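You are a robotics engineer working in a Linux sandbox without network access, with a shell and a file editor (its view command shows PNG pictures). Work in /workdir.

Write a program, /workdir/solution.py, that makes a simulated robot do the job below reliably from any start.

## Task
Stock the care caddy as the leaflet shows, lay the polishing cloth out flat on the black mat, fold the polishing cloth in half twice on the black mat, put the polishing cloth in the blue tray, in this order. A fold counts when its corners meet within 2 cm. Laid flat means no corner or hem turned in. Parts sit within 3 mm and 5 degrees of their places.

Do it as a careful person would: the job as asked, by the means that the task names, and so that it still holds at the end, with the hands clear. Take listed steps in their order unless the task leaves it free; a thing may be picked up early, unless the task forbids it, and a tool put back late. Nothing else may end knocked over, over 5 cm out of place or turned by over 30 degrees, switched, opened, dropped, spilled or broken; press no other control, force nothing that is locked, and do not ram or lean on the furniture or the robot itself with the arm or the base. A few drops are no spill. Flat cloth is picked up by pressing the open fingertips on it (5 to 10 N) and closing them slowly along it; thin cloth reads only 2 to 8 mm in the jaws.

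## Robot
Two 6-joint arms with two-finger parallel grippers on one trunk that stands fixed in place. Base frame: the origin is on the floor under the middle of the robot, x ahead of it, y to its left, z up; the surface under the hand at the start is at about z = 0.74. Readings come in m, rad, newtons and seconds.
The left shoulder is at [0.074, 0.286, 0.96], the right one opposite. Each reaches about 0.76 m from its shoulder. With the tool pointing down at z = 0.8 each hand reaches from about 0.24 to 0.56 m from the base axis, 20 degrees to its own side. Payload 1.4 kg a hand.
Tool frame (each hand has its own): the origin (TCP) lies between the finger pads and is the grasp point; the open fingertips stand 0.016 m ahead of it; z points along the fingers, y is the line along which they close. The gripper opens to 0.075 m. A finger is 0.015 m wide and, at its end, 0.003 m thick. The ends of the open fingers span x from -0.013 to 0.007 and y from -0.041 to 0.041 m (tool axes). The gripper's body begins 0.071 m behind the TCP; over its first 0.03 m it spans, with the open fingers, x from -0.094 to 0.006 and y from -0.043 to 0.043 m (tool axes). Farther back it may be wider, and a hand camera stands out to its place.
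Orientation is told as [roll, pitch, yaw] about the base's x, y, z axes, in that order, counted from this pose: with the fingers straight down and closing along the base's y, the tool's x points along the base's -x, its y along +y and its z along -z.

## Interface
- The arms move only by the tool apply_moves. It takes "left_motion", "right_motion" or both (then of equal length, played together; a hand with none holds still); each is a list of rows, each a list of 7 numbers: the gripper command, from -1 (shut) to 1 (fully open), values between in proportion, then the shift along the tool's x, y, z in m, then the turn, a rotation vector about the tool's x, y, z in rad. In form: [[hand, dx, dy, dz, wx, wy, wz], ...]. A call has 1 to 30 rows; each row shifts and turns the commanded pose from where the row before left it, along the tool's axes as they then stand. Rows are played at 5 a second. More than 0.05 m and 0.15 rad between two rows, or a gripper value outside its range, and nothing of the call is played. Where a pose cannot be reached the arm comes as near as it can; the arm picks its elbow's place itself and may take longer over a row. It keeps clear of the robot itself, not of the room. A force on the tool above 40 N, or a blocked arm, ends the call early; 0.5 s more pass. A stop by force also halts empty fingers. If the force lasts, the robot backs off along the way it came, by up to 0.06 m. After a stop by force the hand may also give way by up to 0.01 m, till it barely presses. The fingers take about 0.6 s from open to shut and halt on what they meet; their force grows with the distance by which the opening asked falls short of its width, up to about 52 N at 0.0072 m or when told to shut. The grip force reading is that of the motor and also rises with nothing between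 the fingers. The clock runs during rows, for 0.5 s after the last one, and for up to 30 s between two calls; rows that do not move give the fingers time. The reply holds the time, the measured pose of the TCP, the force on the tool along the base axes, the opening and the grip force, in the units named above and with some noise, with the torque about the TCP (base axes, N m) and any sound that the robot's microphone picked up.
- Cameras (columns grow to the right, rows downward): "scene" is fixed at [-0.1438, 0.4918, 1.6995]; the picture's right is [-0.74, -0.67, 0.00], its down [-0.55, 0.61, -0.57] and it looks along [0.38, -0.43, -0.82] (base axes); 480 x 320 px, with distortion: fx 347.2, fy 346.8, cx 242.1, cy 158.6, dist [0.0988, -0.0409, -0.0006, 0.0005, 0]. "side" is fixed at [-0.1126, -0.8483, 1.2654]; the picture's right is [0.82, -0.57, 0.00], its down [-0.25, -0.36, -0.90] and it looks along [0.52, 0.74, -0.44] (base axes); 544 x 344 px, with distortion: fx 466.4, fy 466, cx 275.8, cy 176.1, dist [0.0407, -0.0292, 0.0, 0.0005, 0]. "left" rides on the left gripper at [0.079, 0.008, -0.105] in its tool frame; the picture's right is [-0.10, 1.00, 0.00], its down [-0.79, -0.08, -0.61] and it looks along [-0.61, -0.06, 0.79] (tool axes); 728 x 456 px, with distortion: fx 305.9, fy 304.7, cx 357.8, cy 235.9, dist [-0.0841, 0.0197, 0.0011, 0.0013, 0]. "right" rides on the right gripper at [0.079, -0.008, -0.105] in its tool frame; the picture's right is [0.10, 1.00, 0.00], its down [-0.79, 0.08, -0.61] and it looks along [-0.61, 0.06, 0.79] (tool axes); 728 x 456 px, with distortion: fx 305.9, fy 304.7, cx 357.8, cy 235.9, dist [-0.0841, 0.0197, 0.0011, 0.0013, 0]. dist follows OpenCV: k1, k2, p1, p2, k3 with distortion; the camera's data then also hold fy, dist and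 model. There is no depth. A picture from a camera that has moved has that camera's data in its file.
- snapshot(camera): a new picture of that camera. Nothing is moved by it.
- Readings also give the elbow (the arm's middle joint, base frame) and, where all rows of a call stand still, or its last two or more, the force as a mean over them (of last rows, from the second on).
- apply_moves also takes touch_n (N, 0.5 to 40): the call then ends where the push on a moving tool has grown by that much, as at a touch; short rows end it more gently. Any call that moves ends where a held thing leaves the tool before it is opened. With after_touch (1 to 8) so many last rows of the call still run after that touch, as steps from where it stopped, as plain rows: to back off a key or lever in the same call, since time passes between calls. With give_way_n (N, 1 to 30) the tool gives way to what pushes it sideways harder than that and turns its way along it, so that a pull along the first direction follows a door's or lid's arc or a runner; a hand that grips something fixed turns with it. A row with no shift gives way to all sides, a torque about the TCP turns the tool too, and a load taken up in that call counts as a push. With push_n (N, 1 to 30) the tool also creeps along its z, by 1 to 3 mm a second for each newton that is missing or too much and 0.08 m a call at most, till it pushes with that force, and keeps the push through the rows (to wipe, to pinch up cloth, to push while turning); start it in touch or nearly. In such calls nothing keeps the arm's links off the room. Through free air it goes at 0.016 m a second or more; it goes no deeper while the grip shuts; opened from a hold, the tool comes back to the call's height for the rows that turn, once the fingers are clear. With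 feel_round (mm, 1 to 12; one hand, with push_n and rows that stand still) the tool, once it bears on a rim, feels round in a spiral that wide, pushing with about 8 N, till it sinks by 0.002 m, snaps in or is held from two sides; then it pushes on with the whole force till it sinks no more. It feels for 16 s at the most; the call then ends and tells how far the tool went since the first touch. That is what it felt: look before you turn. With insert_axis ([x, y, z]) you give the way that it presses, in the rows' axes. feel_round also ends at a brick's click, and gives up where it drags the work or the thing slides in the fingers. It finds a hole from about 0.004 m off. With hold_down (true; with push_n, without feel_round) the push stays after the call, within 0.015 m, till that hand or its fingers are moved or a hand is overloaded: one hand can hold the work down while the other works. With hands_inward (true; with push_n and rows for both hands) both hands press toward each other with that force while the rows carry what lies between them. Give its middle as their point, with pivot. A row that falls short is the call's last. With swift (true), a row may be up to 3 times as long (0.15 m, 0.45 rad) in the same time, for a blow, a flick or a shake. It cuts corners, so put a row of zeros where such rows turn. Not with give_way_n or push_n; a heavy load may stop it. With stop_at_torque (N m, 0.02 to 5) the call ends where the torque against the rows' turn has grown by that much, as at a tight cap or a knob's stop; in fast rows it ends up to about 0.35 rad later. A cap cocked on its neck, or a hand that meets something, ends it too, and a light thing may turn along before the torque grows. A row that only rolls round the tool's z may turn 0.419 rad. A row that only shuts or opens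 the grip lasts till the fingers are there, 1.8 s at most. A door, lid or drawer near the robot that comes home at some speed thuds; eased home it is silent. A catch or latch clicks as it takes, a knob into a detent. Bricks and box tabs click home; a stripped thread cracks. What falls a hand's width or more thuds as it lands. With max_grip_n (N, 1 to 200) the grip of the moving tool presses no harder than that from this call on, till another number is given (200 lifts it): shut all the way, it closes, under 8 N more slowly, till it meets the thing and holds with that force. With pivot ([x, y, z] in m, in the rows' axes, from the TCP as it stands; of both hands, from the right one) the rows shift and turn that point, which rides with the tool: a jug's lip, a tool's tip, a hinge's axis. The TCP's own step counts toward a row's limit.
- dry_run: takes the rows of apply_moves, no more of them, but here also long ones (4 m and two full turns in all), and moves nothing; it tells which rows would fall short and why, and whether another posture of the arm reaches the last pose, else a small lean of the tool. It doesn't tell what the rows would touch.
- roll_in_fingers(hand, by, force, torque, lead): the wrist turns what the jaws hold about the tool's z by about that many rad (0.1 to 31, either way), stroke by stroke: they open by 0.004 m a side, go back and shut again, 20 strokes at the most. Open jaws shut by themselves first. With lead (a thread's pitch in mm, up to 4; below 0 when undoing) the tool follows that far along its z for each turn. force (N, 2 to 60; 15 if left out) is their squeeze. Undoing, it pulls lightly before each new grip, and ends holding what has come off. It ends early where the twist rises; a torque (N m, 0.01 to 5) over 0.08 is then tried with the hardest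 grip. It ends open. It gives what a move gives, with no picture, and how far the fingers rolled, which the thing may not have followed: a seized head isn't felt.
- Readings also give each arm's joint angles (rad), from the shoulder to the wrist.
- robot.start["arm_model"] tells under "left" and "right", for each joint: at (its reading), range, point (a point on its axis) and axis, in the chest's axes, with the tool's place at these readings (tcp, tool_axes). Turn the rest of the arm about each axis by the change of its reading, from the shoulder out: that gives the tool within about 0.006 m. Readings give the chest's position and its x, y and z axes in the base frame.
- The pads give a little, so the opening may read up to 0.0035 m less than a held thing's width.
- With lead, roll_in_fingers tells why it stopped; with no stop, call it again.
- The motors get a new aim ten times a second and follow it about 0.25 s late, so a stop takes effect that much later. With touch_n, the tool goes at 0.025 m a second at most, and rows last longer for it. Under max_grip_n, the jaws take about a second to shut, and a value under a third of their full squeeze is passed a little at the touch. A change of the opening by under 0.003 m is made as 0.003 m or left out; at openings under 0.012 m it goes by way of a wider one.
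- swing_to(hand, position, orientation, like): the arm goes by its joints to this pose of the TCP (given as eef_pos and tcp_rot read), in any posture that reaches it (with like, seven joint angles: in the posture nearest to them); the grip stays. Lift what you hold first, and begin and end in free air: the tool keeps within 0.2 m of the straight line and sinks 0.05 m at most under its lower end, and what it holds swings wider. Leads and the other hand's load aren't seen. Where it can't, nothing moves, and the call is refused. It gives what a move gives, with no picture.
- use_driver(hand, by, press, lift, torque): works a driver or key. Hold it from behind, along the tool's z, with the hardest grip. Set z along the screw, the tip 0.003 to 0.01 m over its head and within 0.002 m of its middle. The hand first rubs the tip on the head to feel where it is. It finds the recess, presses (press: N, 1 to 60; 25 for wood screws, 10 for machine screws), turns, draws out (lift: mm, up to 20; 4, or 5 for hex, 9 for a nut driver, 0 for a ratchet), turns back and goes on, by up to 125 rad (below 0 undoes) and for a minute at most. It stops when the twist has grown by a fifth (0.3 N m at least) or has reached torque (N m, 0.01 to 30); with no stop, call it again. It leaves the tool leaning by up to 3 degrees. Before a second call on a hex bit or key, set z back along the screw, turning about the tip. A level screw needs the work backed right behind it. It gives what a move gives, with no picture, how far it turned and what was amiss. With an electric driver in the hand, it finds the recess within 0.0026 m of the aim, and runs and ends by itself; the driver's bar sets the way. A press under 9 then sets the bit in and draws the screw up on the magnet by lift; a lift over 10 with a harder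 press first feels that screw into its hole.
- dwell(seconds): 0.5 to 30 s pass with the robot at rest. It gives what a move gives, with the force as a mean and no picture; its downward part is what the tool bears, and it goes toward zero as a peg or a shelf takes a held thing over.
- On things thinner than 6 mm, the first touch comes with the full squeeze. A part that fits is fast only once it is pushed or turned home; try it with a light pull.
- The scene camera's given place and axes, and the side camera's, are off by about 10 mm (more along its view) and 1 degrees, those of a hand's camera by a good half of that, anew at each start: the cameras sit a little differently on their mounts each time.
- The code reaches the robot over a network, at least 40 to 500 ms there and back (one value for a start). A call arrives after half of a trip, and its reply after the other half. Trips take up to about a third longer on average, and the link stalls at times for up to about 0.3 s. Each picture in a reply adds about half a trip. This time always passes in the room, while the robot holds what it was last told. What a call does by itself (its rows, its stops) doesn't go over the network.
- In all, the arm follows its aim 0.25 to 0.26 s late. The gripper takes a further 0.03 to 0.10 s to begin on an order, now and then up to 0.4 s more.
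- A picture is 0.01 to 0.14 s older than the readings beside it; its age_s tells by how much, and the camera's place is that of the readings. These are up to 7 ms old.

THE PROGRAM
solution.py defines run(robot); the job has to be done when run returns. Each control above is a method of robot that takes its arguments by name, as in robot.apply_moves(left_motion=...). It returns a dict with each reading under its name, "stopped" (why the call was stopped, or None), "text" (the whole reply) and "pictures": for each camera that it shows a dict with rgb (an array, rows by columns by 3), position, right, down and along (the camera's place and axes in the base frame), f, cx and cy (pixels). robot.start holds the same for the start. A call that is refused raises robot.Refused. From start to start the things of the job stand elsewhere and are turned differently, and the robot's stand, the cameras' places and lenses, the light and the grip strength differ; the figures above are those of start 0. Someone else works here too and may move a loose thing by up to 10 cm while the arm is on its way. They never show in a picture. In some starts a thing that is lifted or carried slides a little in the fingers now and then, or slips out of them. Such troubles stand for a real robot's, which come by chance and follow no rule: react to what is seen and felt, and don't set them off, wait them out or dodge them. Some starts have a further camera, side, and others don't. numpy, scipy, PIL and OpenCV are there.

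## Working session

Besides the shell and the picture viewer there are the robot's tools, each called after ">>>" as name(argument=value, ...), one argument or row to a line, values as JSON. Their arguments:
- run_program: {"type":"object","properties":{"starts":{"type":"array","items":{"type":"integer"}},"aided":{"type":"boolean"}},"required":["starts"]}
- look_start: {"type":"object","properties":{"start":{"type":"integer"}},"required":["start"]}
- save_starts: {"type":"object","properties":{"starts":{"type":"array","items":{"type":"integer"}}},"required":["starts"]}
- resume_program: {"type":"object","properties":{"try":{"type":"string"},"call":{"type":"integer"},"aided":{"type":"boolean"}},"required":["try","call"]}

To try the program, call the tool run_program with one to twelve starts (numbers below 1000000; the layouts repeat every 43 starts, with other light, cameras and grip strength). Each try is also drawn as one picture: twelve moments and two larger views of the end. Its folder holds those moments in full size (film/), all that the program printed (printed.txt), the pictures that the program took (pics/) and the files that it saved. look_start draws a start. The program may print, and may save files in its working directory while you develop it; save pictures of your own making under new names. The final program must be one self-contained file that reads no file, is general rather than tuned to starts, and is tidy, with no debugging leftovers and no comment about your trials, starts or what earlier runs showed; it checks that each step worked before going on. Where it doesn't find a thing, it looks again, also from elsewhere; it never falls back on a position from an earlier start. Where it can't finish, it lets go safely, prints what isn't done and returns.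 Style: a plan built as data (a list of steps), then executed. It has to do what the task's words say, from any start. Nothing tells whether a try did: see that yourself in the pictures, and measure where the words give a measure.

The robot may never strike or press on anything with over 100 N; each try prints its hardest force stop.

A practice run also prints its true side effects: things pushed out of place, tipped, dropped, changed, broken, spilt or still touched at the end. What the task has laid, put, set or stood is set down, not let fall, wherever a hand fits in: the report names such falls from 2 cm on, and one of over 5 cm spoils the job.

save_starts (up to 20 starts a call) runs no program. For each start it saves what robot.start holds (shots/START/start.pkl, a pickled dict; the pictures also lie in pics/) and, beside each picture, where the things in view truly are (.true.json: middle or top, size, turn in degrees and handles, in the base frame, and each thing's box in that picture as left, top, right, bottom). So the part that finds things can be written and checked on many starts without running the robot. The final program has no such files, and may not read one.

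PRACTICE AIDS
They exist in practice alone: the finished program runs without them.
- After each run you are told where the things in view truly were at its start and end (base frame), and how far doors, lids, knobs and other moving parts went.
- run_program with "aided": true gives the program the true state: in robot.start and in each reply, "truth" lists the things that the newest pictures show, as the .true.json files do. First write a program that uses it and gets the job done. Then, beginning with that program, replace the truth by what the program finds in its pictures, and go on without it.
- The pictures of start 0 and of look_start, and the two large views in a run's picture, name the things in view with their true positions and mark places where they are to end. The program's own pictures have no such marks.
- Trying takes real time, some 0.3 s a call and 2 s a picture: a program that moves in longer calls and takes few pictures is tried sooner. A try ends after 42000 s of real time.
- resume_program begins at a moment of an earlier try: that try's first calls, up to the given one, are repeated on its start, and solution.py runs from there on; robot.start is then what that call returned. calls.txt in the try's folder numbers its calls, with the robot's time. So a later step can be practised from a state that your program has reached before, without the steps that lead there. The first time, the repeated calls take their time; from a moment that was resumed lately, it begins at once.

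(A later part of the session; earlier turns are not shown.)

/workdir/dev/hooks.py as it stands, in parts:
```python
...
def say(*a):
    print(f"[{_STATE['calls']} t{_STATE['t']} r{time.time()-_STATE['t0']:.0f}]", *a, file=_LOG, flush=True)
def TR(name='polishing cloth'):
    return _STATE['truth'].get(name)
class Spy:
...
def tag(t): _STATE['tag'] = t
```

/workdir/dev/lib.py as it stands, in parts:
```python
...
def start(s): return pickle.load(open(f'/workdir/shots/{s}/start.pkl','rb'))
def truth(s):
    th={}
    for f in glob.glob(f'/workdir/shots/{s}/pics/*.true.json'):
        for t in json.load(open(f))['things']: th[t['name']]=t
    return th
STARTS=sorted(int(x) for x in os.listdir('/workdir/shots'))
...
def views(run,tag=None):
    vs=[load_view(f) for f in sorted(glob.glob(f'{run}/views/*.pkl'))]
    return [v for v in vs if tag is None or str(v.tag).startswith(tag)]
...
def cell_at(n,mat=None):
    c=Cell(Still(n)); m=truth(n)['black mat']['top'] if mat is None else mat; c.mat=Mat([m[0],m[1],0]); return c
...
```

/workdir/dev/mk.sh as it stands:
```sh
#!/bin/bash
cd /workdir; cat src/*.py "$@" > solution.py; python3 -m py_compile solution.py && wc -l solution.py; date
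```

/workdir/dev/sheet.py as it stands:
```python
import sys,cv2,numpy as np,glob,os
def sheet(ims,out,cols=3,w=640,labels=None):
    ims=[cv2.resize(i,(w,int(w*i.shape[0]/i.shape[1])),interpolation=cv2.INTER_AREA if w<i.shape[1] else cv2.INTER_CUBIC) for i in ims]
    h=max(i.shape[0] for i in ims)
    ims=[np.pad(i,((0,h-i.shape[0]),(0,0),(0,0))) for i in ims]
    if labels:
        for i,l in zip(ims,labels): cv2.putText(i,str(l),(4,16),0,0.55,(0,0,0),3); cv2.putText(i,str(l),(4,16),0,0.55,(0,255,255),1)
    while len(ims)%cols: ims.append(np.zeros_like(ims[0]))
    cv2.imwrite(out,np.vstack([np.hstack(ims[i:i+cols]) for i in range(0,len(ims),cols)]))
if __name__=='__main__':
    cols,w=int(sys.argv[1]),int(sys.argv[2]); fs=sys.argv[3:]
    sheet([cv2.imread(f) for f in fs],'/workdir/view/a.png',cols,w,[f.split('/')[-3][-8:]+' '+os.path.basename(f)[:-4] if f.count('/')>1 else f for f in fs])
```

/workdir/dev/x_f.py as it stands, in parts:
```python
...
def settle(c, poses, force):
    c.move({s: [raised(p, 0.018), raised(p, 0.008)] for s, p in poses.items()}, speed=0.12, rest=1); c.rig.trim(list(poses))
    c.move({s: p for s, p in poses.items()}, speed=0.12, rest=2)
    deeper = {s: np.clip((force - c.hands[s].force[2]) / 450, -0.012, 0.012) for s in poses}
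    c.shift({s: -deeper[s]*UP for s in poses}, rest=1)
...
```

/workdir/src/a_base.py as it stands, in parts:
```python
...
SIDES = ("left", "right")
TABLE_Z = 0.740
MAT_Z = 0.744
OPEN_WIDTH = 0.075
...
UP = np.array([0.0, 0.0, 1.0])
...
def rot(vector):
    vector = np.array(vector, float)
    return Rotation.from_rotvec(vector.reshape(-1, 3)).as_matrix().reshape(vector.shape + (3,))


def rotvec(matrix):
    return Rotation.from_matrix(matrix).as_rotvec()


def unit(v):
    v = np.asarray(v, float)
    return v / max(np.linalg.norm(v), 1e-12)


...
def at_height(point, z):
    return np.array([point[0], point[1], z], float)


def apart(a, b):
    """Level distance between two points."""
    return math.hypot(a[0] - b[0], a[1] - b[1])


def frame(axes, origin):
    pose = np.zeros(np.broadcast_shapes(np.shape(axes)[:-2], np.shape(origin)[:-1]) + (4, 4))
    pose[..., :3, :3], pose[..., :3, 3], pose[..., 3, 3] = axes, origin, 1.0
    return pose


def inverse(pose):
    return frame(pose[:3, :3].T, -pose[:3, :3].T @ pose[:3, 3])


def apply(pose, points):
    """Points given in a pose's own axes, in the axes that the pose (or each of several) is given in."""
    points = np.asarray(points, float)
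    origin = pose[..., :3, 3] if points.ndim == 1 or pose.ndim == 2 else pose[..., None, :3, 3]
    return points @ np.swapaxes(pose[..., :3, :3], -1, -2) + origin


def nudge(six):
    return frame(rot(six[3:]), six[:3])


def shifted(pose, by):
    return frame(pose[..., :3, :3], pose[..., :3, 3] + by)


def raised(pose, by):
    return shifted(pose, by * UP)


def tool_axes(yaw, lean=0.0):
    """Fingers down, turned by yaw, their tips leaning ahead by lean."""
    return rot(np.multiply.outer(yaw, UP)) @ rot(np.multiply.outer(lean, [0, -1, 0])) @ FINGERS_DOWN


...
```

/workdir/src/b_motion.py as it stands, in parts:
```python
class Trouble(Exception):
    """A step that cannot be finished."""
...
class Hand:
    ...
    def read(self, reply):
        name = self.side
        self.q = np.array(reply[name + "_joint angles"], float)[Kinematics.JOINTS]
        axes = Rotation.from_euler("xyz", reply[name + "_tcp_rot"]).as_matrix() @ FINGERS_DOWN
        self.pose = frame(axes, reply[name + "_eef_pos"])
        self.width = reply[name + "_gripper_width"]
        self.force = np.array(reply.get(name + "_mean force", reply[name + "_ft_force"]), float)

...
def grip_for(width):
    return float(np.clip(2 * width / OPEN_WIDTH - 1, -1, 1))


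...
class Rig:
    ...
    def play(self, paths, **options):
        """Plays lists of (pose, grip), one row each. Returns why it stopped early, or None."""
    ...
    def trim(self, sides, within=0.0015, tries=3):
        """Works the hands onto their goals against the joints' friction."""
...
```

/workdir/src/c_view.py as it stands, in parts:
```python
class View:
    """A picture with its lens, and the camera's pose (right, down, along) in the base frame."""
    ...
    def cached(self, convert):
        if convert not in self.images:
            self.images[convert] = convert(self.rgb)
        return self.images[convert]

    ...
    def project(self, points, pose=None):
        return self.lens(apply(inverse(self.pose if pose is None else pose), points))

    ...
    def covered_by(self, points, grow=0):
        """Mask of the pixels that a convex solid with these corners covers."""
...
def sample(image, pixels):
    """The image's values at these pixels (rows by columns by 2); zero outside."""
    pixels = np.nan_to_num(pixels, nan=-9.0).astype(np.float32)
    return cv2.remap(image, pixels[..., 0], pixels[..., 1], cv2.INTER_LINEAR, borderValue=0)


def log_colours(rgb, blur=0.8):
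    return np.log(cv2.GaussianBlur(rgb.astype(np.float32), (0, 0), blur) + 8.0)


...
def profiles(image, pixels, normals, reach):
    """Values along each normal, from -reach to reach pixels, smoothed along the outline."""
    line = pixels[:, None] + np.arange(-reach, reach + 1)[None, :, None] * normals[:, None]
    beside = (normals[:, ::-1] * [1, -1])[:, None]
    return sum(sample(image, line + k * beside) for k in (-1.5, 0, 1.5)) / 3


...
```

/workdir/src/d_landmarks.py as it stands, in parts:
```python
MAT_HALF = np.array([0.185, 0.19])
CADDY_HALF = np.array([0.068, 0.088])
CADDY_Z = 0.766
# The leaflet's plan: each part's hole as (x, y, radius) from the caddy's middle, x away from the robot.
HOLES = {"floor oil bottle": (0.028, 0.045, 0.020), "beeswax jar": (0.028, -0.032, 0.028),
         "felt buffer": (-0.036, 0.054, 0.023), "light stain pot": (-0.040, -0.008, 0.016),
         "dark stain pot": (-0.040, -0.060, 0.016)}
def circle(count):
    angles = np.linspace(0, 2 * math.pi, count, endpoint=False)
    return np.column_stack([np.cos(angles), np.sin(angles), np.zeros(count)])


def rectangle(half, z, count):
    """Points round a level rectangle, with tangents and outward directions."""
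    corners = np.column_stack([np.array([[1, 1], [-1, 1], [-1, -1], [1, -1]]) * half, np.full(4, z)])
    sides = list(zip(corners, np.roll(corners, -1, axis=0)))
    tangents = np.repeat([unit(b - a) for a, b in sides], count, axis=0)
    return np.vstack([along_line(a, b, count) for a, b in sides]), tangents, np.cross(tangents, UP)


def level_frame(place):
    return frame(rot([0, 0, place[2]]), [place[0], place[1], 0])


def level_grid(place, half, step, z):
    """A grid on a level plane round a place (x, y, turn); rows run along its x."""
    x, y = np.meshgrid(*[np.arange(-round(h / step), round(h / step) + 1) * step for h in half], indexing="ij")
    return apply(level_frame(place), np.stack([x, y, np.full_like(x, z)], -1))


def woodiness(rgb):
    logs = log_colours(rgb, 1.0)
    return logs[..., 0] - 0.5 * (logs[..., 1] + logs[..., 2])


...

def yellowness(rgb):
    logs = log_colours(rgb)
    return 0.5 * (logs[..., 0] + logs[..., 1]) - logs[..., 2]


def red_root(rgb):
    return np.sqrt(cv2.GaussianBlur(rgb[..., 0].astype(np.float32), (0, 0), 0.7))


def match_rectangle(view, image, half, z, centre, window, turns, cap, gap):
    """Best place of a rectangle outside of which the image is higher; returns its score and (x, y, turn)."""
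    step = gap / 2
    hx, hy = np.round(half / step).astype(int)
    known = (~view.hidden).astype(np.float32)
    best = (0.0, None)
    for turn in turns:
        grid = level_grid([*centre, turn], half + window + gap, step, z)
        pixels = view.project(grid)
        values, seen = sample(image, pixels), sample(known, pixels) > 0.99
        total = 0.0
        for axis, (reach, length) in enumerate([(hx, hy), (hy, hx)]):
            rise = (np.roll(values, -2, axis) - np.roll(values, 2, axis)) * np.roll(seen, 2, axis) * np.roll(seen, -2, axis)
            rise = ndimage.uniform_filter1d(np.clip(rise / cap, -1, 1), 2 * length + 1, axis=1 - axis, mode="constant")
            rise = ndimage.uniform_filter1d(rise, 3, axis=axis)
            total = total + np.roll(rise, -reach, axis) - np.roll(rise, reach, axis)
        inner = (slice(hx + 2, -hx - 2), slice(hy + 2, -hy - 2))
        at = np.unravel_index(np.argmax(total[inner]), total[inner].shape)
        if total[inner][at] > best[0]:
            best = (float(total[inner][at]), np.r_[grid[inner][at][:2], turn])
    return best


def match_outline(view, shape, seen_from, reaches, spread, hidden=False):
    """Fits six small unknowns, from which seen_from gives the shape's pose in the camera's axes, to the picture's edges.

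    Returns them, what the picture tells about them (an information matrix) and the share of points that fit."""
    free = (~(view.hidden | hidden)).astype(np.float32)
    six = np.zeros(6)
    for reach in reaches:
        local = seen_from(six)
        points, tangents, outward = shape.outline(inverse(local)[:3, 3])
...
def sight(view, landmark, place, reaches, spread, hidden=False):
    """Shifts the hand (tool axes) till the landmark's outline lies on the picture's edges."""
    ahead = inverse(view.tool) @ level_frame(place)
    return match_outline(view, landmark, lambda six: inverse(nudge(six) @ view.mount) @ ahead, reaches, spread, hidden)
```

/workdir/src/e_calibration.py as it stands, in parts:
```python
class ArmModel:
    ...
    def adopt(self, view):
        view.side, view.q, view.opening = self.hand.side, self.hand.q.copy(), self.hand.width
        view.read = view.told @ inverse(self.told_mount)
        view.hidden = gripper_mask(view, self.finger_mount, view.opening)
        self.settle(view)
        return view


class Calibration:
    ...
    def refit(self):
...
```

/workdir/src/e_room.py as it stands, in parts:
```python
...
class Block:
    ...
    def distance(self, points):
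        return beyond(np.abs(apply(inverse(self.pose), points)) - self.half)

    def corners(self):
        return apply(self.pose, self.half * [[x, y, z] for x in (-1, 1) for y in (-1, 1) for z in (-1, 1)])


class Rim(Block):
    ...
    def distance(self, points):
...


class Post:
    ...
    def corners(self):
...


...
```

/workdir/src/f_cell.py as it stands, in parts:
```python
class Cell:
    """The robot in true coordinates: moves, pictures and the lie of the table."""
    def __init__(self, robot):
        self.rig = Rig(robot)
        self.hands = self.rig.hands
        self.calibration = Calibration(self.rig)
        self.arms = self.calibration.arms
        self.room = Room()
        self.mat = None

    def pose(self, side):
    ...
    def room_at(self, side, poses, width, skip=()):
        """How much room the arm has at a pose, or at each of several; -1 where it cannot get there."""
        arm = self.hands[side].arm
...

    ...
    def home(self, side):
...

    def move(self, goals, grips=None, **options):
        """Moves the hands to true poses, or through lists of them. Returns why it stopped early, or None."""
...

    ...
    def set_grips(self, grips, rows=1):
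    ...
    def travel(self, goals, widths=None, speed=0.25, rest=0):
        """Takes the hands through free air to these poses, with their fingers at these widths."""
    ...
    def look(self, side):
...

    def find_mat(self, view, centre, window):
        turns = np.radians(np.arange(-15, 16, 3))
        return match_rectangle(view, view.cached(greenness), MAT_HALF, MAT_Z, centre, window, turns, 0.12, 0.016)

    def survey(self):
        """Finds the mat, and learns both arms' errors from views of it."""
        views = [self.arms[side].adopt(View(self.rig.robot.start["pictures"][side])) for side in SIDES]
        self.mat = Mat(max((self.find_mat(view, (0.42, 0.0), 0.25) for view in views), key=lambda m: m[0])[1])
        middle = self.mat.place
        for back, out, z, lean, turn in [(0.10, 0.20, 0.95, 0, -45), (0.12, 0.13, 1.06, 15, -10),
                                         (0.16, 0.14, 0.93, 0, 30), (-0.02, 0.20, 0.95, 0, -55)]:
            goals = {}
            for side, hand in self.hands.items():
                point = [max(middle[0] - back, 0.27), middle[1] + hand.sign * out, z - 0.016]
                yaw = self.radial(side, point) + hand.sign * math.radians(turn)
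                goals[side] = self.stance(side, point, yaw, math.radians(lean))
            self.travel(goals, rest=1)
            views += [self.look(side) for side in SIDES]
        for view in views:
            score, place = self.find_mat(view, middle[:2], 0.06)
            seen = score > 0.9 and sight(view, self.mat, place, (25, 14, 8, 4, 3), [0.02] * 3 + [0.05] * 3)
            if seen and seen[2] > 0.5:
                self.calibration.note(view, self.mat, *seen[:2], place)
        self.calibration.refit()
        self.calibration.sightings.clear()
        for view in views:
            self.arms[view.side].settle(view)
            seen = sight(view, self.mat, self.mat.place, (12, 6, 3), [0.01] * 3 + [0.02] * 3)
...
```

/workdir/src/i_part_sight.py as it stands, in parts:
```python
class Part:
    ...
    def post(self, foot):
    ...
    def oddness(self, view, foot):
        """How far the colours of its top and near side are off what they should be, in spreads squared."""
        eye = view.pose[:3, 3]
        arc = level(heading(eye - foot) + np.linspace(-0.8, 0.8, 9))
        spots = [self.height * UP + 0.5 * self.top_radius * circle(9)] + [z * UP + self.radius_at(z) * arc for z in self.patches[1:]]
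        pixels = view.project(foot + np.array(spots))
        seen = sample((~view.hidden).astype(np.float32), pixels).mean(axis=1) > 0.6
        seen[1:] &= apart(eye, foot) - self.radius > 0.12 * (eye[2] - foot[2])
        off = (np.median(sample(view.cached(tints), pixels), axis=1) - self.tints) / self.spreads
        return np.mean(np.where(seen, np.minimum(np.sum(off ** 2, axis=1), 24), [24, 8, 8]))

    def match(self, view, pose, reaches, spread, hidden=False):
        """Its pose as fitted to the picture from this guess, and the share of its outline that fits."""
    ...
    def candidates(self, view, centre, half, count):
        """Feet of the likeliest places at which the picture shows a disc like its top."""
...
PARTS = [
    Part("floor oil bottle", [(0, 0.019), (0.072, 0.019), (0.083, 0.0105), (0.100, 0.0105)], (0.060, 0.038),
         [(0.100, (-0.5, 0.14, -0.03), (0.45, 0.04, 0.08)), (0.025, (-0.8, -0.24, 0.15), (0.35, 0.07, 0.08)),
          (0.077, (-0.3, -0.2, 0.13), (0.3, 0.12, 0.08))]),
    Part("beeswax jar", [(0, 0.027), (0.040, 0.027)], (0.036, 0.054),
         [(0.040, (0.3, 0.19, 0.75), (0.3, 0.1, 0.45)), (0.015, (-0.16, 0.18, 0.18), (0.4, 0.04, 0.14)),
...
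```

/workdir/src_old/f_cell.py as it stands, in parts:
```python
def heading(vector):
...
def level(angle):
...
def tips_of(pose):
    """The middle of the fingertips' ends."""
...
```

View /workdir/view/a.png

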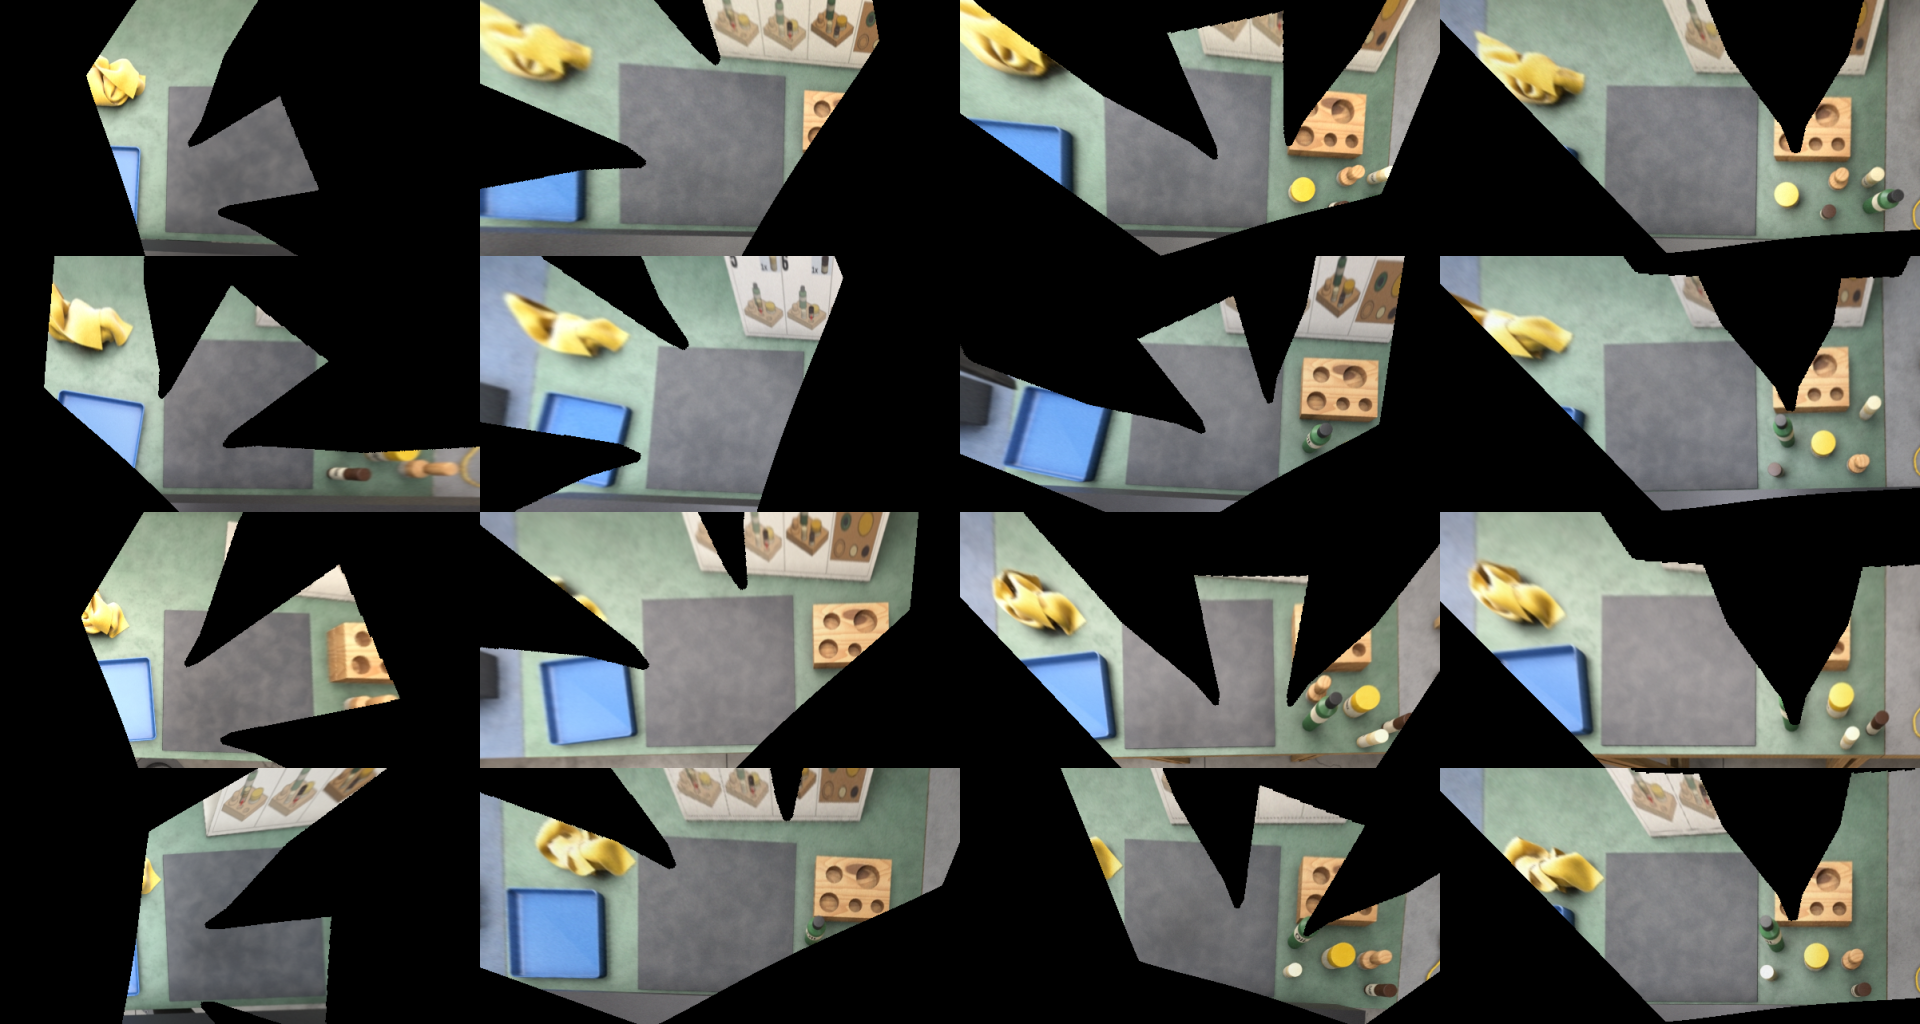

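```bash
cd /workdir && python3 - <<'E'
p='src/d_landmarks.py'; s=open(p).read()
a=s.index('def woodiness('); b=s.index('def match_rectangle(')
s=s[:a]+'''def yellowness(rgb):
    logs = log_colours(rgb)
    return 0.5 * (logs[..., 0] + logs[..., 1]) - logs[..., 2]


def coolness(rgb):
    logs = log_colours(rgb, 1.0)
    return 0.5 * (logs[..., 1] + logs[..., 2]) - logs[..., 0]


def warmth(rgb):
    logs = log_colours(rgb)
    return logs[..., 0] - logs[..., 2]


def red_root(rgb):
    return np.sqrt(cv2.GaussianBlur(rgb[..., 0].astype(np.float32), (0, 0), 0.7))


class Landmark:
    """A flat box on the table, at a place (x, y, turn); its surround is the higher in some measure of colour."""

    def __init__(self, place):
        self.place = np.array(place, float)

    def outline(self, eye):
        points, tangents, outward = rectangle(self.half, self.z, 45)
        points[np.sum((eye - points) * outward, axis=1) > 0, 2] = TABLE_Z
        return points, tangents, outward

    def rise(self, view, pixels, normals, reach):
        values = profiles(view.cached(type(self).surround), pixels, normals, reach)
        return np.gradient(ndimage.gaussian_filter1d(values, 1.5 if reach > 4 else 0.6, axis=1), axis=1)

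    def box(self):
        return frame(rot(self.place[2] * UP), at_height(self.place, (self.z + TABLE_Z) / 2)), (*self.half, (self.z - TABLE_Z) / 2)


class Mat(Landmark):
    name, half, z, surround, contrast = "black mat", MAT_HALF, MAT_Z, greenness, 0.12

    def edges(self, view, pixels, normals, reach):
        tinted = np.abs(profiles(view.cached(yellowness), pixels, normals, reach)) > 0.45
        return self.rise(view, pixels, normals, reach) * ~ndimage.maximum_filter1d(tinted, 7, axis=1) / (0.01 if reach > 4 else 0.014)


class Tray(Landmark):
    name, half, z, surround, contrast = "blue tray", np.array([0.1025, 0.1025]), 0.760, warmth, 0.4

    def edges(self, view, pixels, normals, reach):
        return self.rise(view, pixels, normals, reach) / 0.04


class Caddy(Landmark):
    """Its top face is redder than its holes, its sides and the table."""

    name, half, z, surround, contrast = "caddy", CADDY_HALF, CADDY_Z, coolness, 0.3

    def hole(self, name):
        return apply(level_frame(self.place), [*HOLES[name][:2], self.z])

    def outline(self, eye):
        pieces = [rectangle(self.half, self.z, 30)]
        ring = circle(28)
        for x, y, radius in HOLES.values():
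            pieces.append(([x, y, self.z] + radius * ring, np.cross(ring, UP), -ring))
        return [np.vstack(column) for column in zip(*pieces)]

    def edges(self, view, pixels, normals, reach):
        red = profiles(view.cached(red_root), pixels, normals, reach)
        return -np.gradient(ndimage.gaussian_filter1d(red, 1.0 if reach > 4 else 0.3, axis=1), axis=1) / 0.16


'''+s[b:]
a=s.index('def match_rectangle('); b=s.index('def match_outline(')
s=s[:a]+'''def match_rectangle(view, kind, centre, window, widest_turn=15):
    """Best place for a landmark of this kind in the picture; returns its score (up to 4) and (x, y, turn)."""
    gap = 0.016 * kind.half.min() / MAT_HALF.min()
    step = gap / 2
    hx, hy = np.round(kind.half / step).astype(int)
    known = (~view.hidden).astype(np.float32)
    best = (0.0, None)
    for turn in np.radians(np.arange(-widest_turn, widest_turn + 1, 3)):
        grid = level_grid([*centre[:2], turn], kind.half + window + gap, step, kind.z)
        pixels = view.project(grid)
        values, seen = sample(view.cached(kind.surround), pixels), sample(known, pixels) > 0.99
        total = 0.0
        for axis, (reach, length) in enumerate([(hx, hy), (hy, hx)]):
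            rise = (np.roll(values, -2, axis) - np.roll(values, 2, axis)) * np.roll(seen, 2, axis) * np.roll(seen, -2, axis)
            rise = ndimage.uniform_filter1d(np.clip(rise / kind.contrast, -1, 1), 2 * length + 1, axis=1 - axis, mode="constant")
            rise = ndimage.uniform_filter1d(rise, 3, axis=axis)
            total = total + np.roll(rise, -reach, axis) - np.roll(rise, reach, axis)
        inner = (slice(hx + 2, -hx - 2), slice(hy + 2, -hy - 2))
        at = np.unravel_index(np.argmax(total[inner]), total[inner].shape)
        if total[inner][at] > best[0]:
            best = (float(total[inner][at]), np.r_[grid[inner][at][:2], turn])
    return best


def match_leaflet(views, mat):
    """Score (up to 1) and place of the foot of the leaflet: a long line behind the mat at which the green table ends."""
    step, best = 0.003, (0.0, None)
    for turn in np.radians(np.arange(-24, 25, 2)):
        grid = level_grid([mat.place[0] + 0.26, mat.place[1] - 0.15, turn], (0.13, 0.45), step, TABLE_Z)
        total = count = 0.0
        for view in views:
            pixels = view.project(grid)
            green, seen = sample(view.cached(greenness), pixels), sample((~view.hidden).astype(np.float32), pixels) > 0.99
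            both = np.roll(seen, 3, 0) & np.roll(seen, -3, 0)
            total, count = total + both * np.clip((np.roll(green, 3, 0) - np.roll(green, -3, 0)) / 0.1, -1, 1), count + both
        score = ndimage.uniform_filter(total / (count + 0.1), (5, round(LEAFLET_WIDTH / step)), mode="constant")[6:-6]
        at = np.unravel_index(np.argmax(score), score.shape)
        if score[at] > best[0]:
            best = (float(score[at]), np.r_[grid[6:-6][at][:2], turn])
    return best


'''+s[b:]
s=s.replace('CADDY_Z = 0.766\n','CADDY_Z = 0.766\nLEAFLET_WIDTH = 0.42\n')
s+='''

def locate(view, kind, centre, window, widest_turn=15, hidden=False):
    """The share of its outline that fits, and the landmark of this kind that the picture shows near a point."""
    score, place = match_rectangle(view, kind, centre, window, widest_turn)
    if score < 1.2:
        return 0.0, None
    local = inverse(view.pose) @ level_frame(place)
    found = match_outline(view, kind(place), lambda six: local @ nudge(six), (12, 6, 3), [0.02, 0.02, 0.003, 0.01, 0.01, 0.1], hidden)
    if not found:
        return 0.0, None
    return found[2] * score / 4, kind([*apply(level_frame(place), found[0][:3])[:2], place[2] + found[0][5]])
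'''
open(p,'w').write(s)
p='src/f_cell.py'; s=open(p).read()
a=s.index('    def find_mat('); b=s.index('    def survey(')
s=s[:a]+s[b:]
s=s.replace('self.find_mat(view, (0.42, 0.0), 0.25)','match_rectangle(view, Mat, (0.42, 0.0), 0.25)').replace('self.find_mat(view, middle[:2], 0.06)','match_rectangle(view, Mat, middle, 0.06)')
open(p,'w').write(s)
E
cat > dev/t_fix.py <<'E'
from lib import *
import time
for r in sorted(glob.glob('runs/012_start*')+glob.glob('runs/011_start*')):
    s=int(r.split('start')[1]); ck=sorted(glob.glob(r+'/ck/[0-9]*.pkl'))
    if not ck: continue
    d=pickle.load(open(ck[0],'rb')); st=pickle.load(open(r+'/ck/start.pkl','rb'))
    class R: start=st
    c=Cell(R); c.mat=Mat(d['mat']); vs=views(r,'survey'); T=d['truth']; off=d['mat'][:2]-T['black mat']['top'][:2]
    for k in SIDES: c.arms[k].errors=d['errors'][k]
    for v in vs: c.arms[v.side].settle(v)
    t0=time.time(); out=[]
    for kind,n,o in ((Tray,'blue tray',(-0.03,0.35)),(Caddy,'care caddy',(0.04,-0.33))):
        f=[locate(v,kind,c.mat.place[:2]+o,0.14) for v in vs]; b=max(f,key=lambda x:x[0])
        out+=[''.join(str(int(x[0]*10)) for x in f), None if b[1] is None else np.r_[(b[1].place[:2]-off-T[n]['centre'][:2])*1000, math.degrees(b[1].place[2])-T[n]['yaw']-90].round()]
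    sc,pl=match_leaflet(vs,c.mat); L=T.get('leaflet')
    print(s,*out,round(sc,2),L and np.r_[apply(inverse(level_frame([*(L['centre'][:2]+off),math.radians(L['yaw']+90)])),at_height(pl,0))[:2]*1000,math.degrees(pl[2])-L['yaw']-90].round(),round(time.time()-t0,1))
E
./py dev/t_fix.py
```

```text
0 00035100 [12.  9. -1.] 03231404 [-6. -1. -2.] 0.91 [-97. -15.  -2.] 0.7
1 40045500 [ 7.  5. -0.] 03131403 [-6. -9. -1.] 0.83 [-93. -21.   0.] 0.7
10 33077023 [ 9. 17. -1.] 06472365 [-2.  1. -0.] 0.87 [-94.  -7.   0.] 0.8
11 40346400 [1. 4. 0.] 03401503 [ 5. -2.  0.] 0.93 [-90.   1.   0.] 0.7
13 30066230 [ 7. -1. -1.] 23241214 [-0.  2. -0.] 0.88 [-91.  -6.  -1.] 0.7
2 40046400 [-11.   1.   2.] 00500603 [7. 3. 1.] 0.93 [-87.  -2.   1.] 0.7
3 30046500 [ 7. 12. -1.] 00301303 [-7. -2. -1.] 0.89 [-94.  -2.  -1.] 0.7
31 30336500 [10.  6. -1.] 03331304 [-2. -3. -1.] 0.81 [-95.  -2.  -1.] 0.8
5 20073020 [ -5. -16.   0.] 03404503 [ 6. -2.  0.] 0.9 [-90.   4.   0.] 0.8
6 00074000 [  1. -10.   1.] 06562404 [7. 3. 1.] 0.74 [-89.   4.   1.] 0.8
8 30076120 [12.  5. -0.] 15454434 [ 1. -2. -1.] 0.89 [-94.  -4.  -1.] 0.8
9 33084033 [ 4. -5.  0.] 06550324 [6. 2. 0.] 0.9 [-91.  -2.  -1.] 0.8
```

```bash
cd /workdir && python3 - <<'E'
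p='src/f_cell.py'; s=open(p).read()
s=s.replace('''        self.mat = None
''','''        self.mat = self.tray = self.caddy = None
''')
a=s.index('    def survey(')
s=s[:a]+'''    def look_at(self, side, point, back, height, yaw=0.0):
        """A picture taken with the open hand this far short of a point, at this height over the table."""
        point = at_height(point, TABLE_Z + height) - back * level(yaw)
        self.travel({side: self.stance(side, [max(point[0], 0.25), *point[1:]], yaw)}, {side: OPEN_WIDTH}, rest=1)
        return self.look(side)

    def learn(self, views, landmarks, reaches=(12, 6, 3)):
        """Fits the arms' errors anew, with what these pictures show of the landmarks."""
        for view in views:
            for landmark in landmarks:
                seen = sight(view, landmark, landmark.place, reaches, [0.01] * 3 + [0.02] * 3)
                if seen and seen[2] > 0.5:
                    self.calibration.note(view, landmark, *seen[:2], landmark.place)
        self.calibration.refit()
        for view in views:
            self.arms[view.side].settle(view)

    def find(self, kind, side, views, hidden=False):
        """The tray or the caddy, on this hand's side of the mat; looks from other places if these pictures do not show it."""
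        centre = self.mat.place[:2] + [0.0, self.hands[side].sign * 0.34]
        stances = [(0.03, 0.28, 0.0), (0.1, 0.3, 0.5), (0.1, 0.3, -0.5), (-0.08, 0.24, 0.0)]
        while True:
            score, found = max([(0.0, None)] + [locate(view, kind, centre, 0.19, 30, hidden) for view in views], key=lambda f: f[0])
            if score > 0.3:
                self.room.things[kind.name] = (Rim if kind is Tray else Block)(*found.box())
                return found
            if not stances:
                raise Trouble(f"the {kind.name} was not found")
            views, hidden = [self.look_at(side, centre, *stances.pop(0))], False

    def find_mat(self):
        views = [self.arms[side].adopt(View(self.rig.robot.start["pictures"][side])) for side in SIDES]
        for side in SIDES + (None,):
            score, place = max((match_rectangle(view, Mat, (0.42, 0.0), 0.25) for view in views), key=lambda m: m[0])
            if score > 0.9:
                self.mat = Mat(place)
                return views
            if side is None:
                raise Trouble("the black mat was not found")
            sign = self.hands[side].sign
            views.append(self.look_at(side, [0.4, sign * 0.12], 0.08, 0.3, -sign * 0.5))

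    def survey(self):
        """Finds the mat, learns both arms' errors from views of it, and finds what stands round it."""
        views = self.find_mat()
        middle = self.mat.place
        for back, out, z, lean, turn in [(0.10, 0.20, 0.95, 0, -45), (0.12, 0.13, 1.06, 15, -10),
                                         (0.16, 0.14, 0.93, 0, 30), (-0.02, 0.20, 0.95, 0, -55)]:
            goals = {}
            for side, hand in self.hands.items():
                point = [max(middle[0] - back, 0.27), middle[1] + hand.sign * out, z - 0.016]
                yaw = self.radial(side, point) + hand.sign * math.radians(turn)
                goals[side] = self.stance(side, point, yaw, math.radians(lean))
            self.travel(goals, rest=1)
            views += [self.look(side) for side in SIDES]
        for view in views:
            score, place = match_rectangle(view, Mat, middle, 0.06)
            seen = score > 0.9 and sight(view, self.mat, place, (25, 14, 8, 4, 3), [0.02] * 3 + [0.05] * 3)
            if seen and seen[2] > 0.5:
                self.calibration.note(view, self.mat, *seen[:2], place)
        self.learn(views, [])
        self.calibration.sightings.clear()
        self.learn(views, [self.mat])
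        score, foot = match_leaflet(views, self.mat)
        if score < 0.4:
            score, foot = match_leaflet(views + [self.look_at("right", middle, 0.08, 0.3, 0.0)], self.mat)
        if score >= 0.4:
            sheet = frame(rot(foot[2] * UP) @ rot([0, 0.32, 0]), at_height(foot, TABLE_Z))
            self.room.things["leaflet"] = Block(sheet @ frame(np.eye(3), [0.045, 0, 0.14]), (0.05, LEAFLET_WIDTH / 2 + 0.02, 0.15))
        self.tray = self.find(Tray, "left", views)
        self.caddy = self.find(Caddy, "right", views)
'''
open(p,'w').write(s)
E
cat > src/j_stocking.py <<'E'


class Stocking:
    """Finding the parts and standing each in its hole, with the right hand."""

    SIDE = "right"
    DEPTH = 0.013
    STANCES = [(0.17, 0.24, 0.0), (0.13, 0.24, -0.7), (0.13, 0.24, 0.7), (0.03, 0.22, 0.0), (0.24, 0.3, -0.3)]

    def __init__(self, cell):
        self.cell, self.hand, self.things = cell, cell.hands[self.SIDE], cell.room.things
        self.loose, self.feet = list(PARTS), {}

    def note(self, part, foot):
        self.feet[part] = foot
        self.things[part.name] = part.post(foot)

    def masked(self, view, but=None):
        """Pixels that the parts cover."""
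        return np.any([view.hidden] + [view.covered_by(part.post(foot).corners(), 3)
                                       for part, foot in self.feet.items() if part is not but], axis=0)

    def spot(self, view):
        """Notes where the picture shows loose parts, and returns those."""
        found = []
        for part in self.loose:
            for foot in part.candidates(view, self.cell.mat.place + [-0.02, -0.28, 0], (0.28, 0.42), 18):
                if self.things["caddy"].distance(foot + 0.01 * UP) > 0.005 and part.oddness(view, foot) < 11:
                    pose, share = part.match(view, frame(np.eye(3), foot), (4, 3), [0.01, 0.01, 0.003] + [0.001] * 3)
                    found.append((min(share, 0.75) - part.oddness(view, pose[:3, 3]) / 14, part, at_height(pose[:3, 3], TABLE_Z)))
        taken = {}
        for score, part, foot in sorted(found, key=lambda f: -f[0]):
            if score > 0.25 and part not in taken and all(apart(foot, at) > 0.028 for at in taken.values()):
                taken[part] = foot
                self.note(part, foot)
        return set(taken)

    def search(self, part):
        """Looks for the loose parts, from one place after another till it has seen them all."""
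        cell, seen = self.cell, set()
        for stance in self.STANCES:
            view = cell.look_at(self.SIDE, cell.caddy.place, *stance)
            if len(self.loose) == len(PARTS) and not self.feet:
                cell.learn([view], [cell.mat, cell.caddy])
                self.things["caddy"] = Block(*cell.caddy.box())
            seen |= self.spot(view)
            if len(seen) == len(self.loose):
                break
        if part not in seen:
            raise Trouble(f"the {part.name} was not found standing on the table")

    @staticmethod
    def holding(part, foot, yaw, lean):
        """The hand's pose when it holds the part with its foot at this point."""
        return frame(tool_axes(yaw, lean), foot + part.grip_height * UP)

    def tightness(self, part, foot, lean, width):
        """Yaws at which the hand can come down on a part that stands here, with a cost for each."""
        radial = self.cell.radial(self.SIDE, foot)
        yaws = radial + np.radians(np.arange(-105, 106, 15))
        poses = self.holding(part, foot, yaws, lean)
        room = np.min([self.cell.room_at(self.SIDE, raised(poses, rise), width, (part.name,) + ("caddy",) * (foot[2] > TABLE_Z))
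                       for rise in (0.0, 0.025, 0.06)], axis=0)
        return [(120 * max(0.016 - r, 0) + 0.15 * abs(yaw - radial), yaw) for r, yaw in zip(room, yaws) if r > 0.001]

    def route(self, part, start, lean, first, last):
        """Poses that carry the part from its foot at start to above its hole, as low as the way is clear; or None."""
        hole = self.cell.caddy.hole(part.name)
        aside = np.cross(UP, unit((hole - start) * [1, 1, 0]))
        rims = np.vstack([z * UP + part.radius * circle(8) for z in (0.0, 0.02, part.height)])
        for height, detour in sorted(((h, d) for h in (0.784, 0.806, 0.83, 0.86) for d in (0, 0.05, -0.05, 0.1, -0.1)),
                                     key=lambda way: way[0] + 0.2 * abs(way[1])):
            stations = np.array([[*at_height(point, height), yaw] for point, yaw in
                                 ((start, first), ((start + hole) / 2 + detour * aside, (first + last) / 2), (hole, last))])
            fine = np.vstack([np.linspace(a, b, 10) for a, b in zip(stations, stations[1:])])
            room = self.cell.room_at(self.SIDE, self.holding(part, fine[:, :3], fine[:, 3], lean), part.grip_width, (part.name,))
            clear = min(thing.distance(fine[:, None, :3] + rims).min() for name, thing in self.things.items() if name != part.name)
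            if min(room.min(), clear) > min(0.014, room[0] - 0.001, room[-1] - 0.001) and room.min() > 0 and clear > 0.006:
                return [self.holding(part, station[:3], station[3], lean) for station in stations]
        return None

    def plan(self, part):
        """The hand's pose at the part, and the poses from there to above its hole."""
        foot, seat = self.feet[part], self.cell.caddy.hole(part.name) - self.DEPTH * UP
        choices = [(picking + 1.5 * placing + abs(lean - 0.2) + 0.1 * abs(last - first), lean, first, last)
                   for lean in np.radians([0, 8, 16, 24, 32])
                   for picking, first in self.tightness(part, foot, lean, self.opening(part))
                   for placing, last in self.tightness(part, seat, lean, part.grip_width + 0.012)]
        for _, lean, first, last in sorted(choices)[:40]:
            poses = self.route(part, foot, lean, first, last)
            if poses:
                return self.holding(part, foot, first, lean), poses
        raise Trouble(f"there is no clear way to carry the {part.name}")

    @staticmethod
    def opening(part):
        return min(OPEN_WIDTH, part.grip_width + 0.024)

    def holds(self, part):
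        return abs(self.hand.width - part.grip_width + 0.001) < 0.007 and self.hand.grip < -0.9

    def fetch(self, part):
        """Takes the part. Returns the poses that carry it, or None if it is no longer where it was."""
        cell, side = self.cell, self.SIDE
        for _ in range(4):
            known = dict(self.feet)
            pose, way = self.plan(part)
            cell.travel({side: raised(pose, 0.06)}, {side: self.opening(part)}, rest=1)
            if part not in self.spot(cell.look(side)):
                return None
            if all(other in known and apart(foot, known[other]) < 0.015 for other, foot in self.feet.items()):
                break
        else:
            return None
        shift = self.feet[part] - known[part]
        pose, way[0] = shifted(pose, shift), shifted(way[0], shift)
        cell.move({side: raised(pose, 0.035)}, speed=0.1)
        cell.rig.trim([side], 0.002)
        if cell.move({side: pose}, speed=0.08, rest=1):
            return None
        cell.rig.trim([side])
        seen, share = part.match(cell.look(side), frame(np.eye(3), self.feet[part]), (12, 6, 3), [0.006] * 3 + [0.01] * 3)
        off = (seen[:3, 3] - self.feet[part]) * [1, 1, 0]
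        if share < 0.4 or np.linalg.norm(off) > 0.012:
            return None
        if np.linalg.norm(off) > 0.002:
            cell.shift({side: off})
        self.stood = inverse(cell.pose(side)) @ frame(np.eye(3), seen[:3, 3])
        cell.set_grips({side: grip_for(part.grip_width + 0.004)}, 2)
        cell.set_grips({side: -1.0}, 2)
        return way if self.holds(part) else None

    def measure(self, part, reaches):
        """From one picture: how the hand truly stands to the caddy (a shift in its axes) and how the part lies in it."""
        cell = self.cell
        view = cell.look(self.SIDE)
        pose, share = part.match(view, view.tool @ self.stood, reaches, [0.003, 0.001, 0.003, 0.03, 0.03, 0.001])
        if share > 0.4:
            self.stood = inverse(view.tool) @ pose
        hidden = self.masked(view, part) | view.covered_by(apply(view.tool @ self.stood, part.corners()), 4)
        for _ in range(2):
            seen = sight(view, cell.caddy, cell.caddy.place, reaches, [0.006] * 3 + [0.008] * 3, hidden)
            if seen and seen[2] > 0.55:
                return nudge(seen[0])
            cell.caddy = locate(view, Caddy, cell.caddy.place, 0.12, 30, hidden)[1] or cell.caddy
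            self.things["caddy"] = Block(*cell.caddy.box())
        return None

    def foot_off(self, part, fix):
        """Where the held part's foot is, from the middle of its hole's rim."""
        return (self.cell.pose(self.SIDE) @ fix @ self.stood)[:3, 3] - self.cell.caddy.hole(part.name)

    def bring(self, part, fix, height, **options):
        """Moves the held part upright over its hole, its foot this high above the rim."""
        tool = self.cell.pose(self.SIDE) @ fix
        lying = tool @ self.stood
        upright = frame(rot(np.cross(lying[:3, 2], UP)) @ lying[:3, :3], self.cell.caddy.hole(part.name) + height * UP)
        return self.cell.move({self.SIDE: upright @ inverse(self.stood) @ inverse(fix)}, rest=1, **options)

    def seat(self, part):
        """Lowers the held part into its hole; true once it stands on the hole's floor."""
        cell, side = self.cell, self.SIDE
        for _ in range(3):
            for reaches in ((20, 10, 5, 3), (6, 3)):
                fix = self.measure(part, reaches)
                if fix is None or self.bring(part, fix, 0.005, speed=0.06) or not self.holds(part):
                    return False
                cell.rig.trim([side], 0.0007, 4)
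                say('  hover', self.foot_off(part, fix) * 1000, 'six', fix[:3, 3] * 1000, np.degrees(rotvec(fix[:3, :3])), 'stood', self.stood[:3, 3] * 1000, np.degrees((cell.pose(side) @ fix @ self.stood)[:2, 2]), self.hand.force)
            self.bring(part, fix, -0.009, speed=0.025)
            say('  down', self.foot_off(part, fix) * 1000, self.hand.force)
            if self.foot_off(part, fix)[2] > -0.004 and self.holds(part):
                tag('rim'); cell.look(side)
                down = cell.pose(side)[:3, :3].T @ -UP
                cell.rig.play({side: [(self.hand.goal, -1.0)] * 2}, push_n=8, feel_round=4, insert_axis=down.tolist())
                say('  felt', self.foot_off(part, fix) * 1000, self.hand.force)
            if not self.holds(part):
                return False
            if self.foot_off(part, fix)[2] < -0.004:
                cell.shift({side: (-self.DEPTH - 0.005 - self.foot_off(part, fix)[2]) * UP}, speed=0.03, rest=1)
                say('  floor', self.foot_off(part, fix) * 1000, self.hand.force)
                tag('seated'); cell.look(side)
                return True
            self.bring(part, fix, 0.012, speed=0.06)
        return False

    def let_go(self, part):
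        cell, side = self.cell, self.SIDE
        cell.set_grips({side: grip_for(part.grip_width + 0.012)}, 2)
        cell.move({side: raised(cell.pose(side), 0.06)}, speed=0.1, persist=True)

    def seated(self, part):
        """Whether a picture shows the part upright in its hole."""
        cell = self.cell
        view, foot = cell.look(self.SIDE), cell.caddy.hole(part.name) - self.DEPTH * UP
        self.note(part, foot)
        seen = sight(view, cell.caddy, cell.caddy.place, (10, 5, 3), [0.006] * 3 + [0.008] * 3, self.masked(view))
        if seen:
            view.pose = view.tool @ nudge(seen[0]) @ view.mount
        pose, share = part.match(view, frame(np.eye(3), foot), (8, 4, 3), [0.003, 0.003, 0.004, 0.02, 0.02, 0.001])
        say('  seated?', (pose[:3, 3] - foot) * 1000, np.degrees(pose[:2, 2]), round(share, 2), seen and seen[2])
        return share > 0.35 and np.linalg.norm(pose[:3, 3] - foot) < 0.006

    def stock(self, part):
        cell, side = self.cell, self.SIDE
        cell.travel({"left": cell.home("left")})
        for _ in range(3):
            tag('search'); self.search(part); say(part.name, {p.name[:5]: ((f - at_height(TR(p.name)['centre'], TABLE_Z))[:2] * 1000).round().tolist() for p, f in self.feet.items() if p in self.loose and TR(p.name)})
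            tag('fetch'); way = self.fetch(part)
            say('  fetch', way and [np.round([*tips_of(p), math.degrees(heading(-p[:3, 0])), math.degrees(math.acos(-p[2, 2]))], 3) for p in (way[0], way[-1])], self.hand.width, self.hand.force)
            if way and not cell.move({side: way}, speed=0.12, rest=1) and self.holds(part):
                tag('seat'); done = self.seat(part)
                self.let_go(part)
                tag('check'); ok = self.seated(part); t = TR(part.name); say('  RESULT', done, ok, ((np.array(t['centre']) - TR('care caddy')['centre'])[:2] - HOLES[part.name][:2]) * 1000, t['foot_top_z'], t['tilt'], TR('care caddy')['centre'], TR('care caddy')['yaw'])
                self.loose.remove(part)
                return
            cell.set_grips({side: grip_for(self.opening(part))}, 2)
            cell.move({side: raised(cell.pose(side), 0.06)}, persist=True)
            tag('lost'); cell.look(side); say('  LOST', TR(part.name))
        raise Trouble(f"the {part.name} could not be put in its hole")
E
python3 - <<'E'
p='/workdir/src/i_part_sight.py'; s=open(p).read()
s=s.replace('''    def outline(self, eye):''','''    def corners(self):
        return np.vstack([z * UP + radius * circle(12) for z, radius in self.profile])

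    def outline(self, eye):''',1)
s=s.replace('[24, 8, 8]','[24, 5, 5]')
open(p,'w').write(s)
E
cat > dev/x_stock.py <<'E'
def run(robot):
    robot = Spy(robot); c = Cell(robot); tag('survey')
    try:
        c.survey(); say('mat', c.mat.place, TR('black mat')['top'], c.caddy.place, c.tray.place)
        k = Stocking(c)
        for part in PARTS:
            try: k.stock(part)
            except Trouble as e: say('TROUBLE', e); k.loose.remove(part)
        tag('final'); c.look_at('right', c.caddy.place, 0.1, 0.26)
        tag('leaflet'); c.move({'right': c.stance('right', [c.mat.place[0]-0.02, c.mat.place[1]-0.2, 1.0], 0.0, 0.7)}, rest=1); c.look('right')
    except Exception: say(traceback.format_exc())
E
dev/mk.sh dev/hooks.py dev/x_stock.py
cat > dev/t.py <<'E'
from lib import *
import time
for s in STARTS[:43]:
    c=cell_at(s); T=truth(s); m=c.mat.place; c.caddy=Caddy([m[0]+0.07,m[1]-0.325,0]); c.room.things['caddy']=Block(*c.caddy.box())
    sheet=frame(rot([0,0.32,0]),[m[0]+0.205,m[1]-0.17,TABLE_Z]); c.room.things['leaflet']=Block(sheet@frame(np.eye(3),[0.045,0,0.14]),(0.05,0.31,0.15))
    k=Stocking(c); out=[]; t0=time.time()
    for p in PARTS: k.note(p,at_height(T[p.name]['centre'],TABLE_Z))
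    for p in PARTS:
        try:
            pose,way=k.plan(p); d=lambda P:round(math.degrees(heading(-P[:3,0])))
            out.append(f"l{math.degrees(math.acos(min(1,-pose[2,2]))):.0f} {d(pose)}>{d(way[-1])} h{(way[1][2,3]-p.grip_height-.74)*1000:.0f} r{c.room_at('right',pose,k.opening(p),(p.name,))*1000:.0f}")
        except Trouble as e: out.append('XXXX')
        k.note(p,c.caddy.hole(p.name)-0.013*UP)
    print(s,' | '.join(out),round(time.time()-t0,1))
E
./py dev/t.py
```

```text
1840 solution.py
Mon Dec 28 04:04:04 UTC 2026Traceback (most recent call last):
  File "/workdir/dev/t.py", line 10, in <module>
    pose,way=k.plan(p); d=lambda P:round(math.degrees(heading(-P[:3,0])))
             ~~~~~~^^^
  File "/workdir/src/j_stocking.py", line 87, in plan
    for picking, first in self.tightness(part, foot, lean, self.opening(part))
                          ~~~~~~~~~~~~~~^^^^^^^^^^^^^^^^^^^^^^^^^^^^^^^^^^^^^^
  File "/workdir/src/j_stocking.py", line 62, in tightness
    room = np.min([self.cell.room_at(self.SIDE, raised(poses, rise), width, (part.name,) + ("caddy",) * (foot[2] > TABLE_Z))
                                                                                           ~~~~~~~~~~~^~~~~~~~~~~~~~~~~~~~~
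TypeError: can't multiply sequence by non-int of type 'numpy.bool'
```

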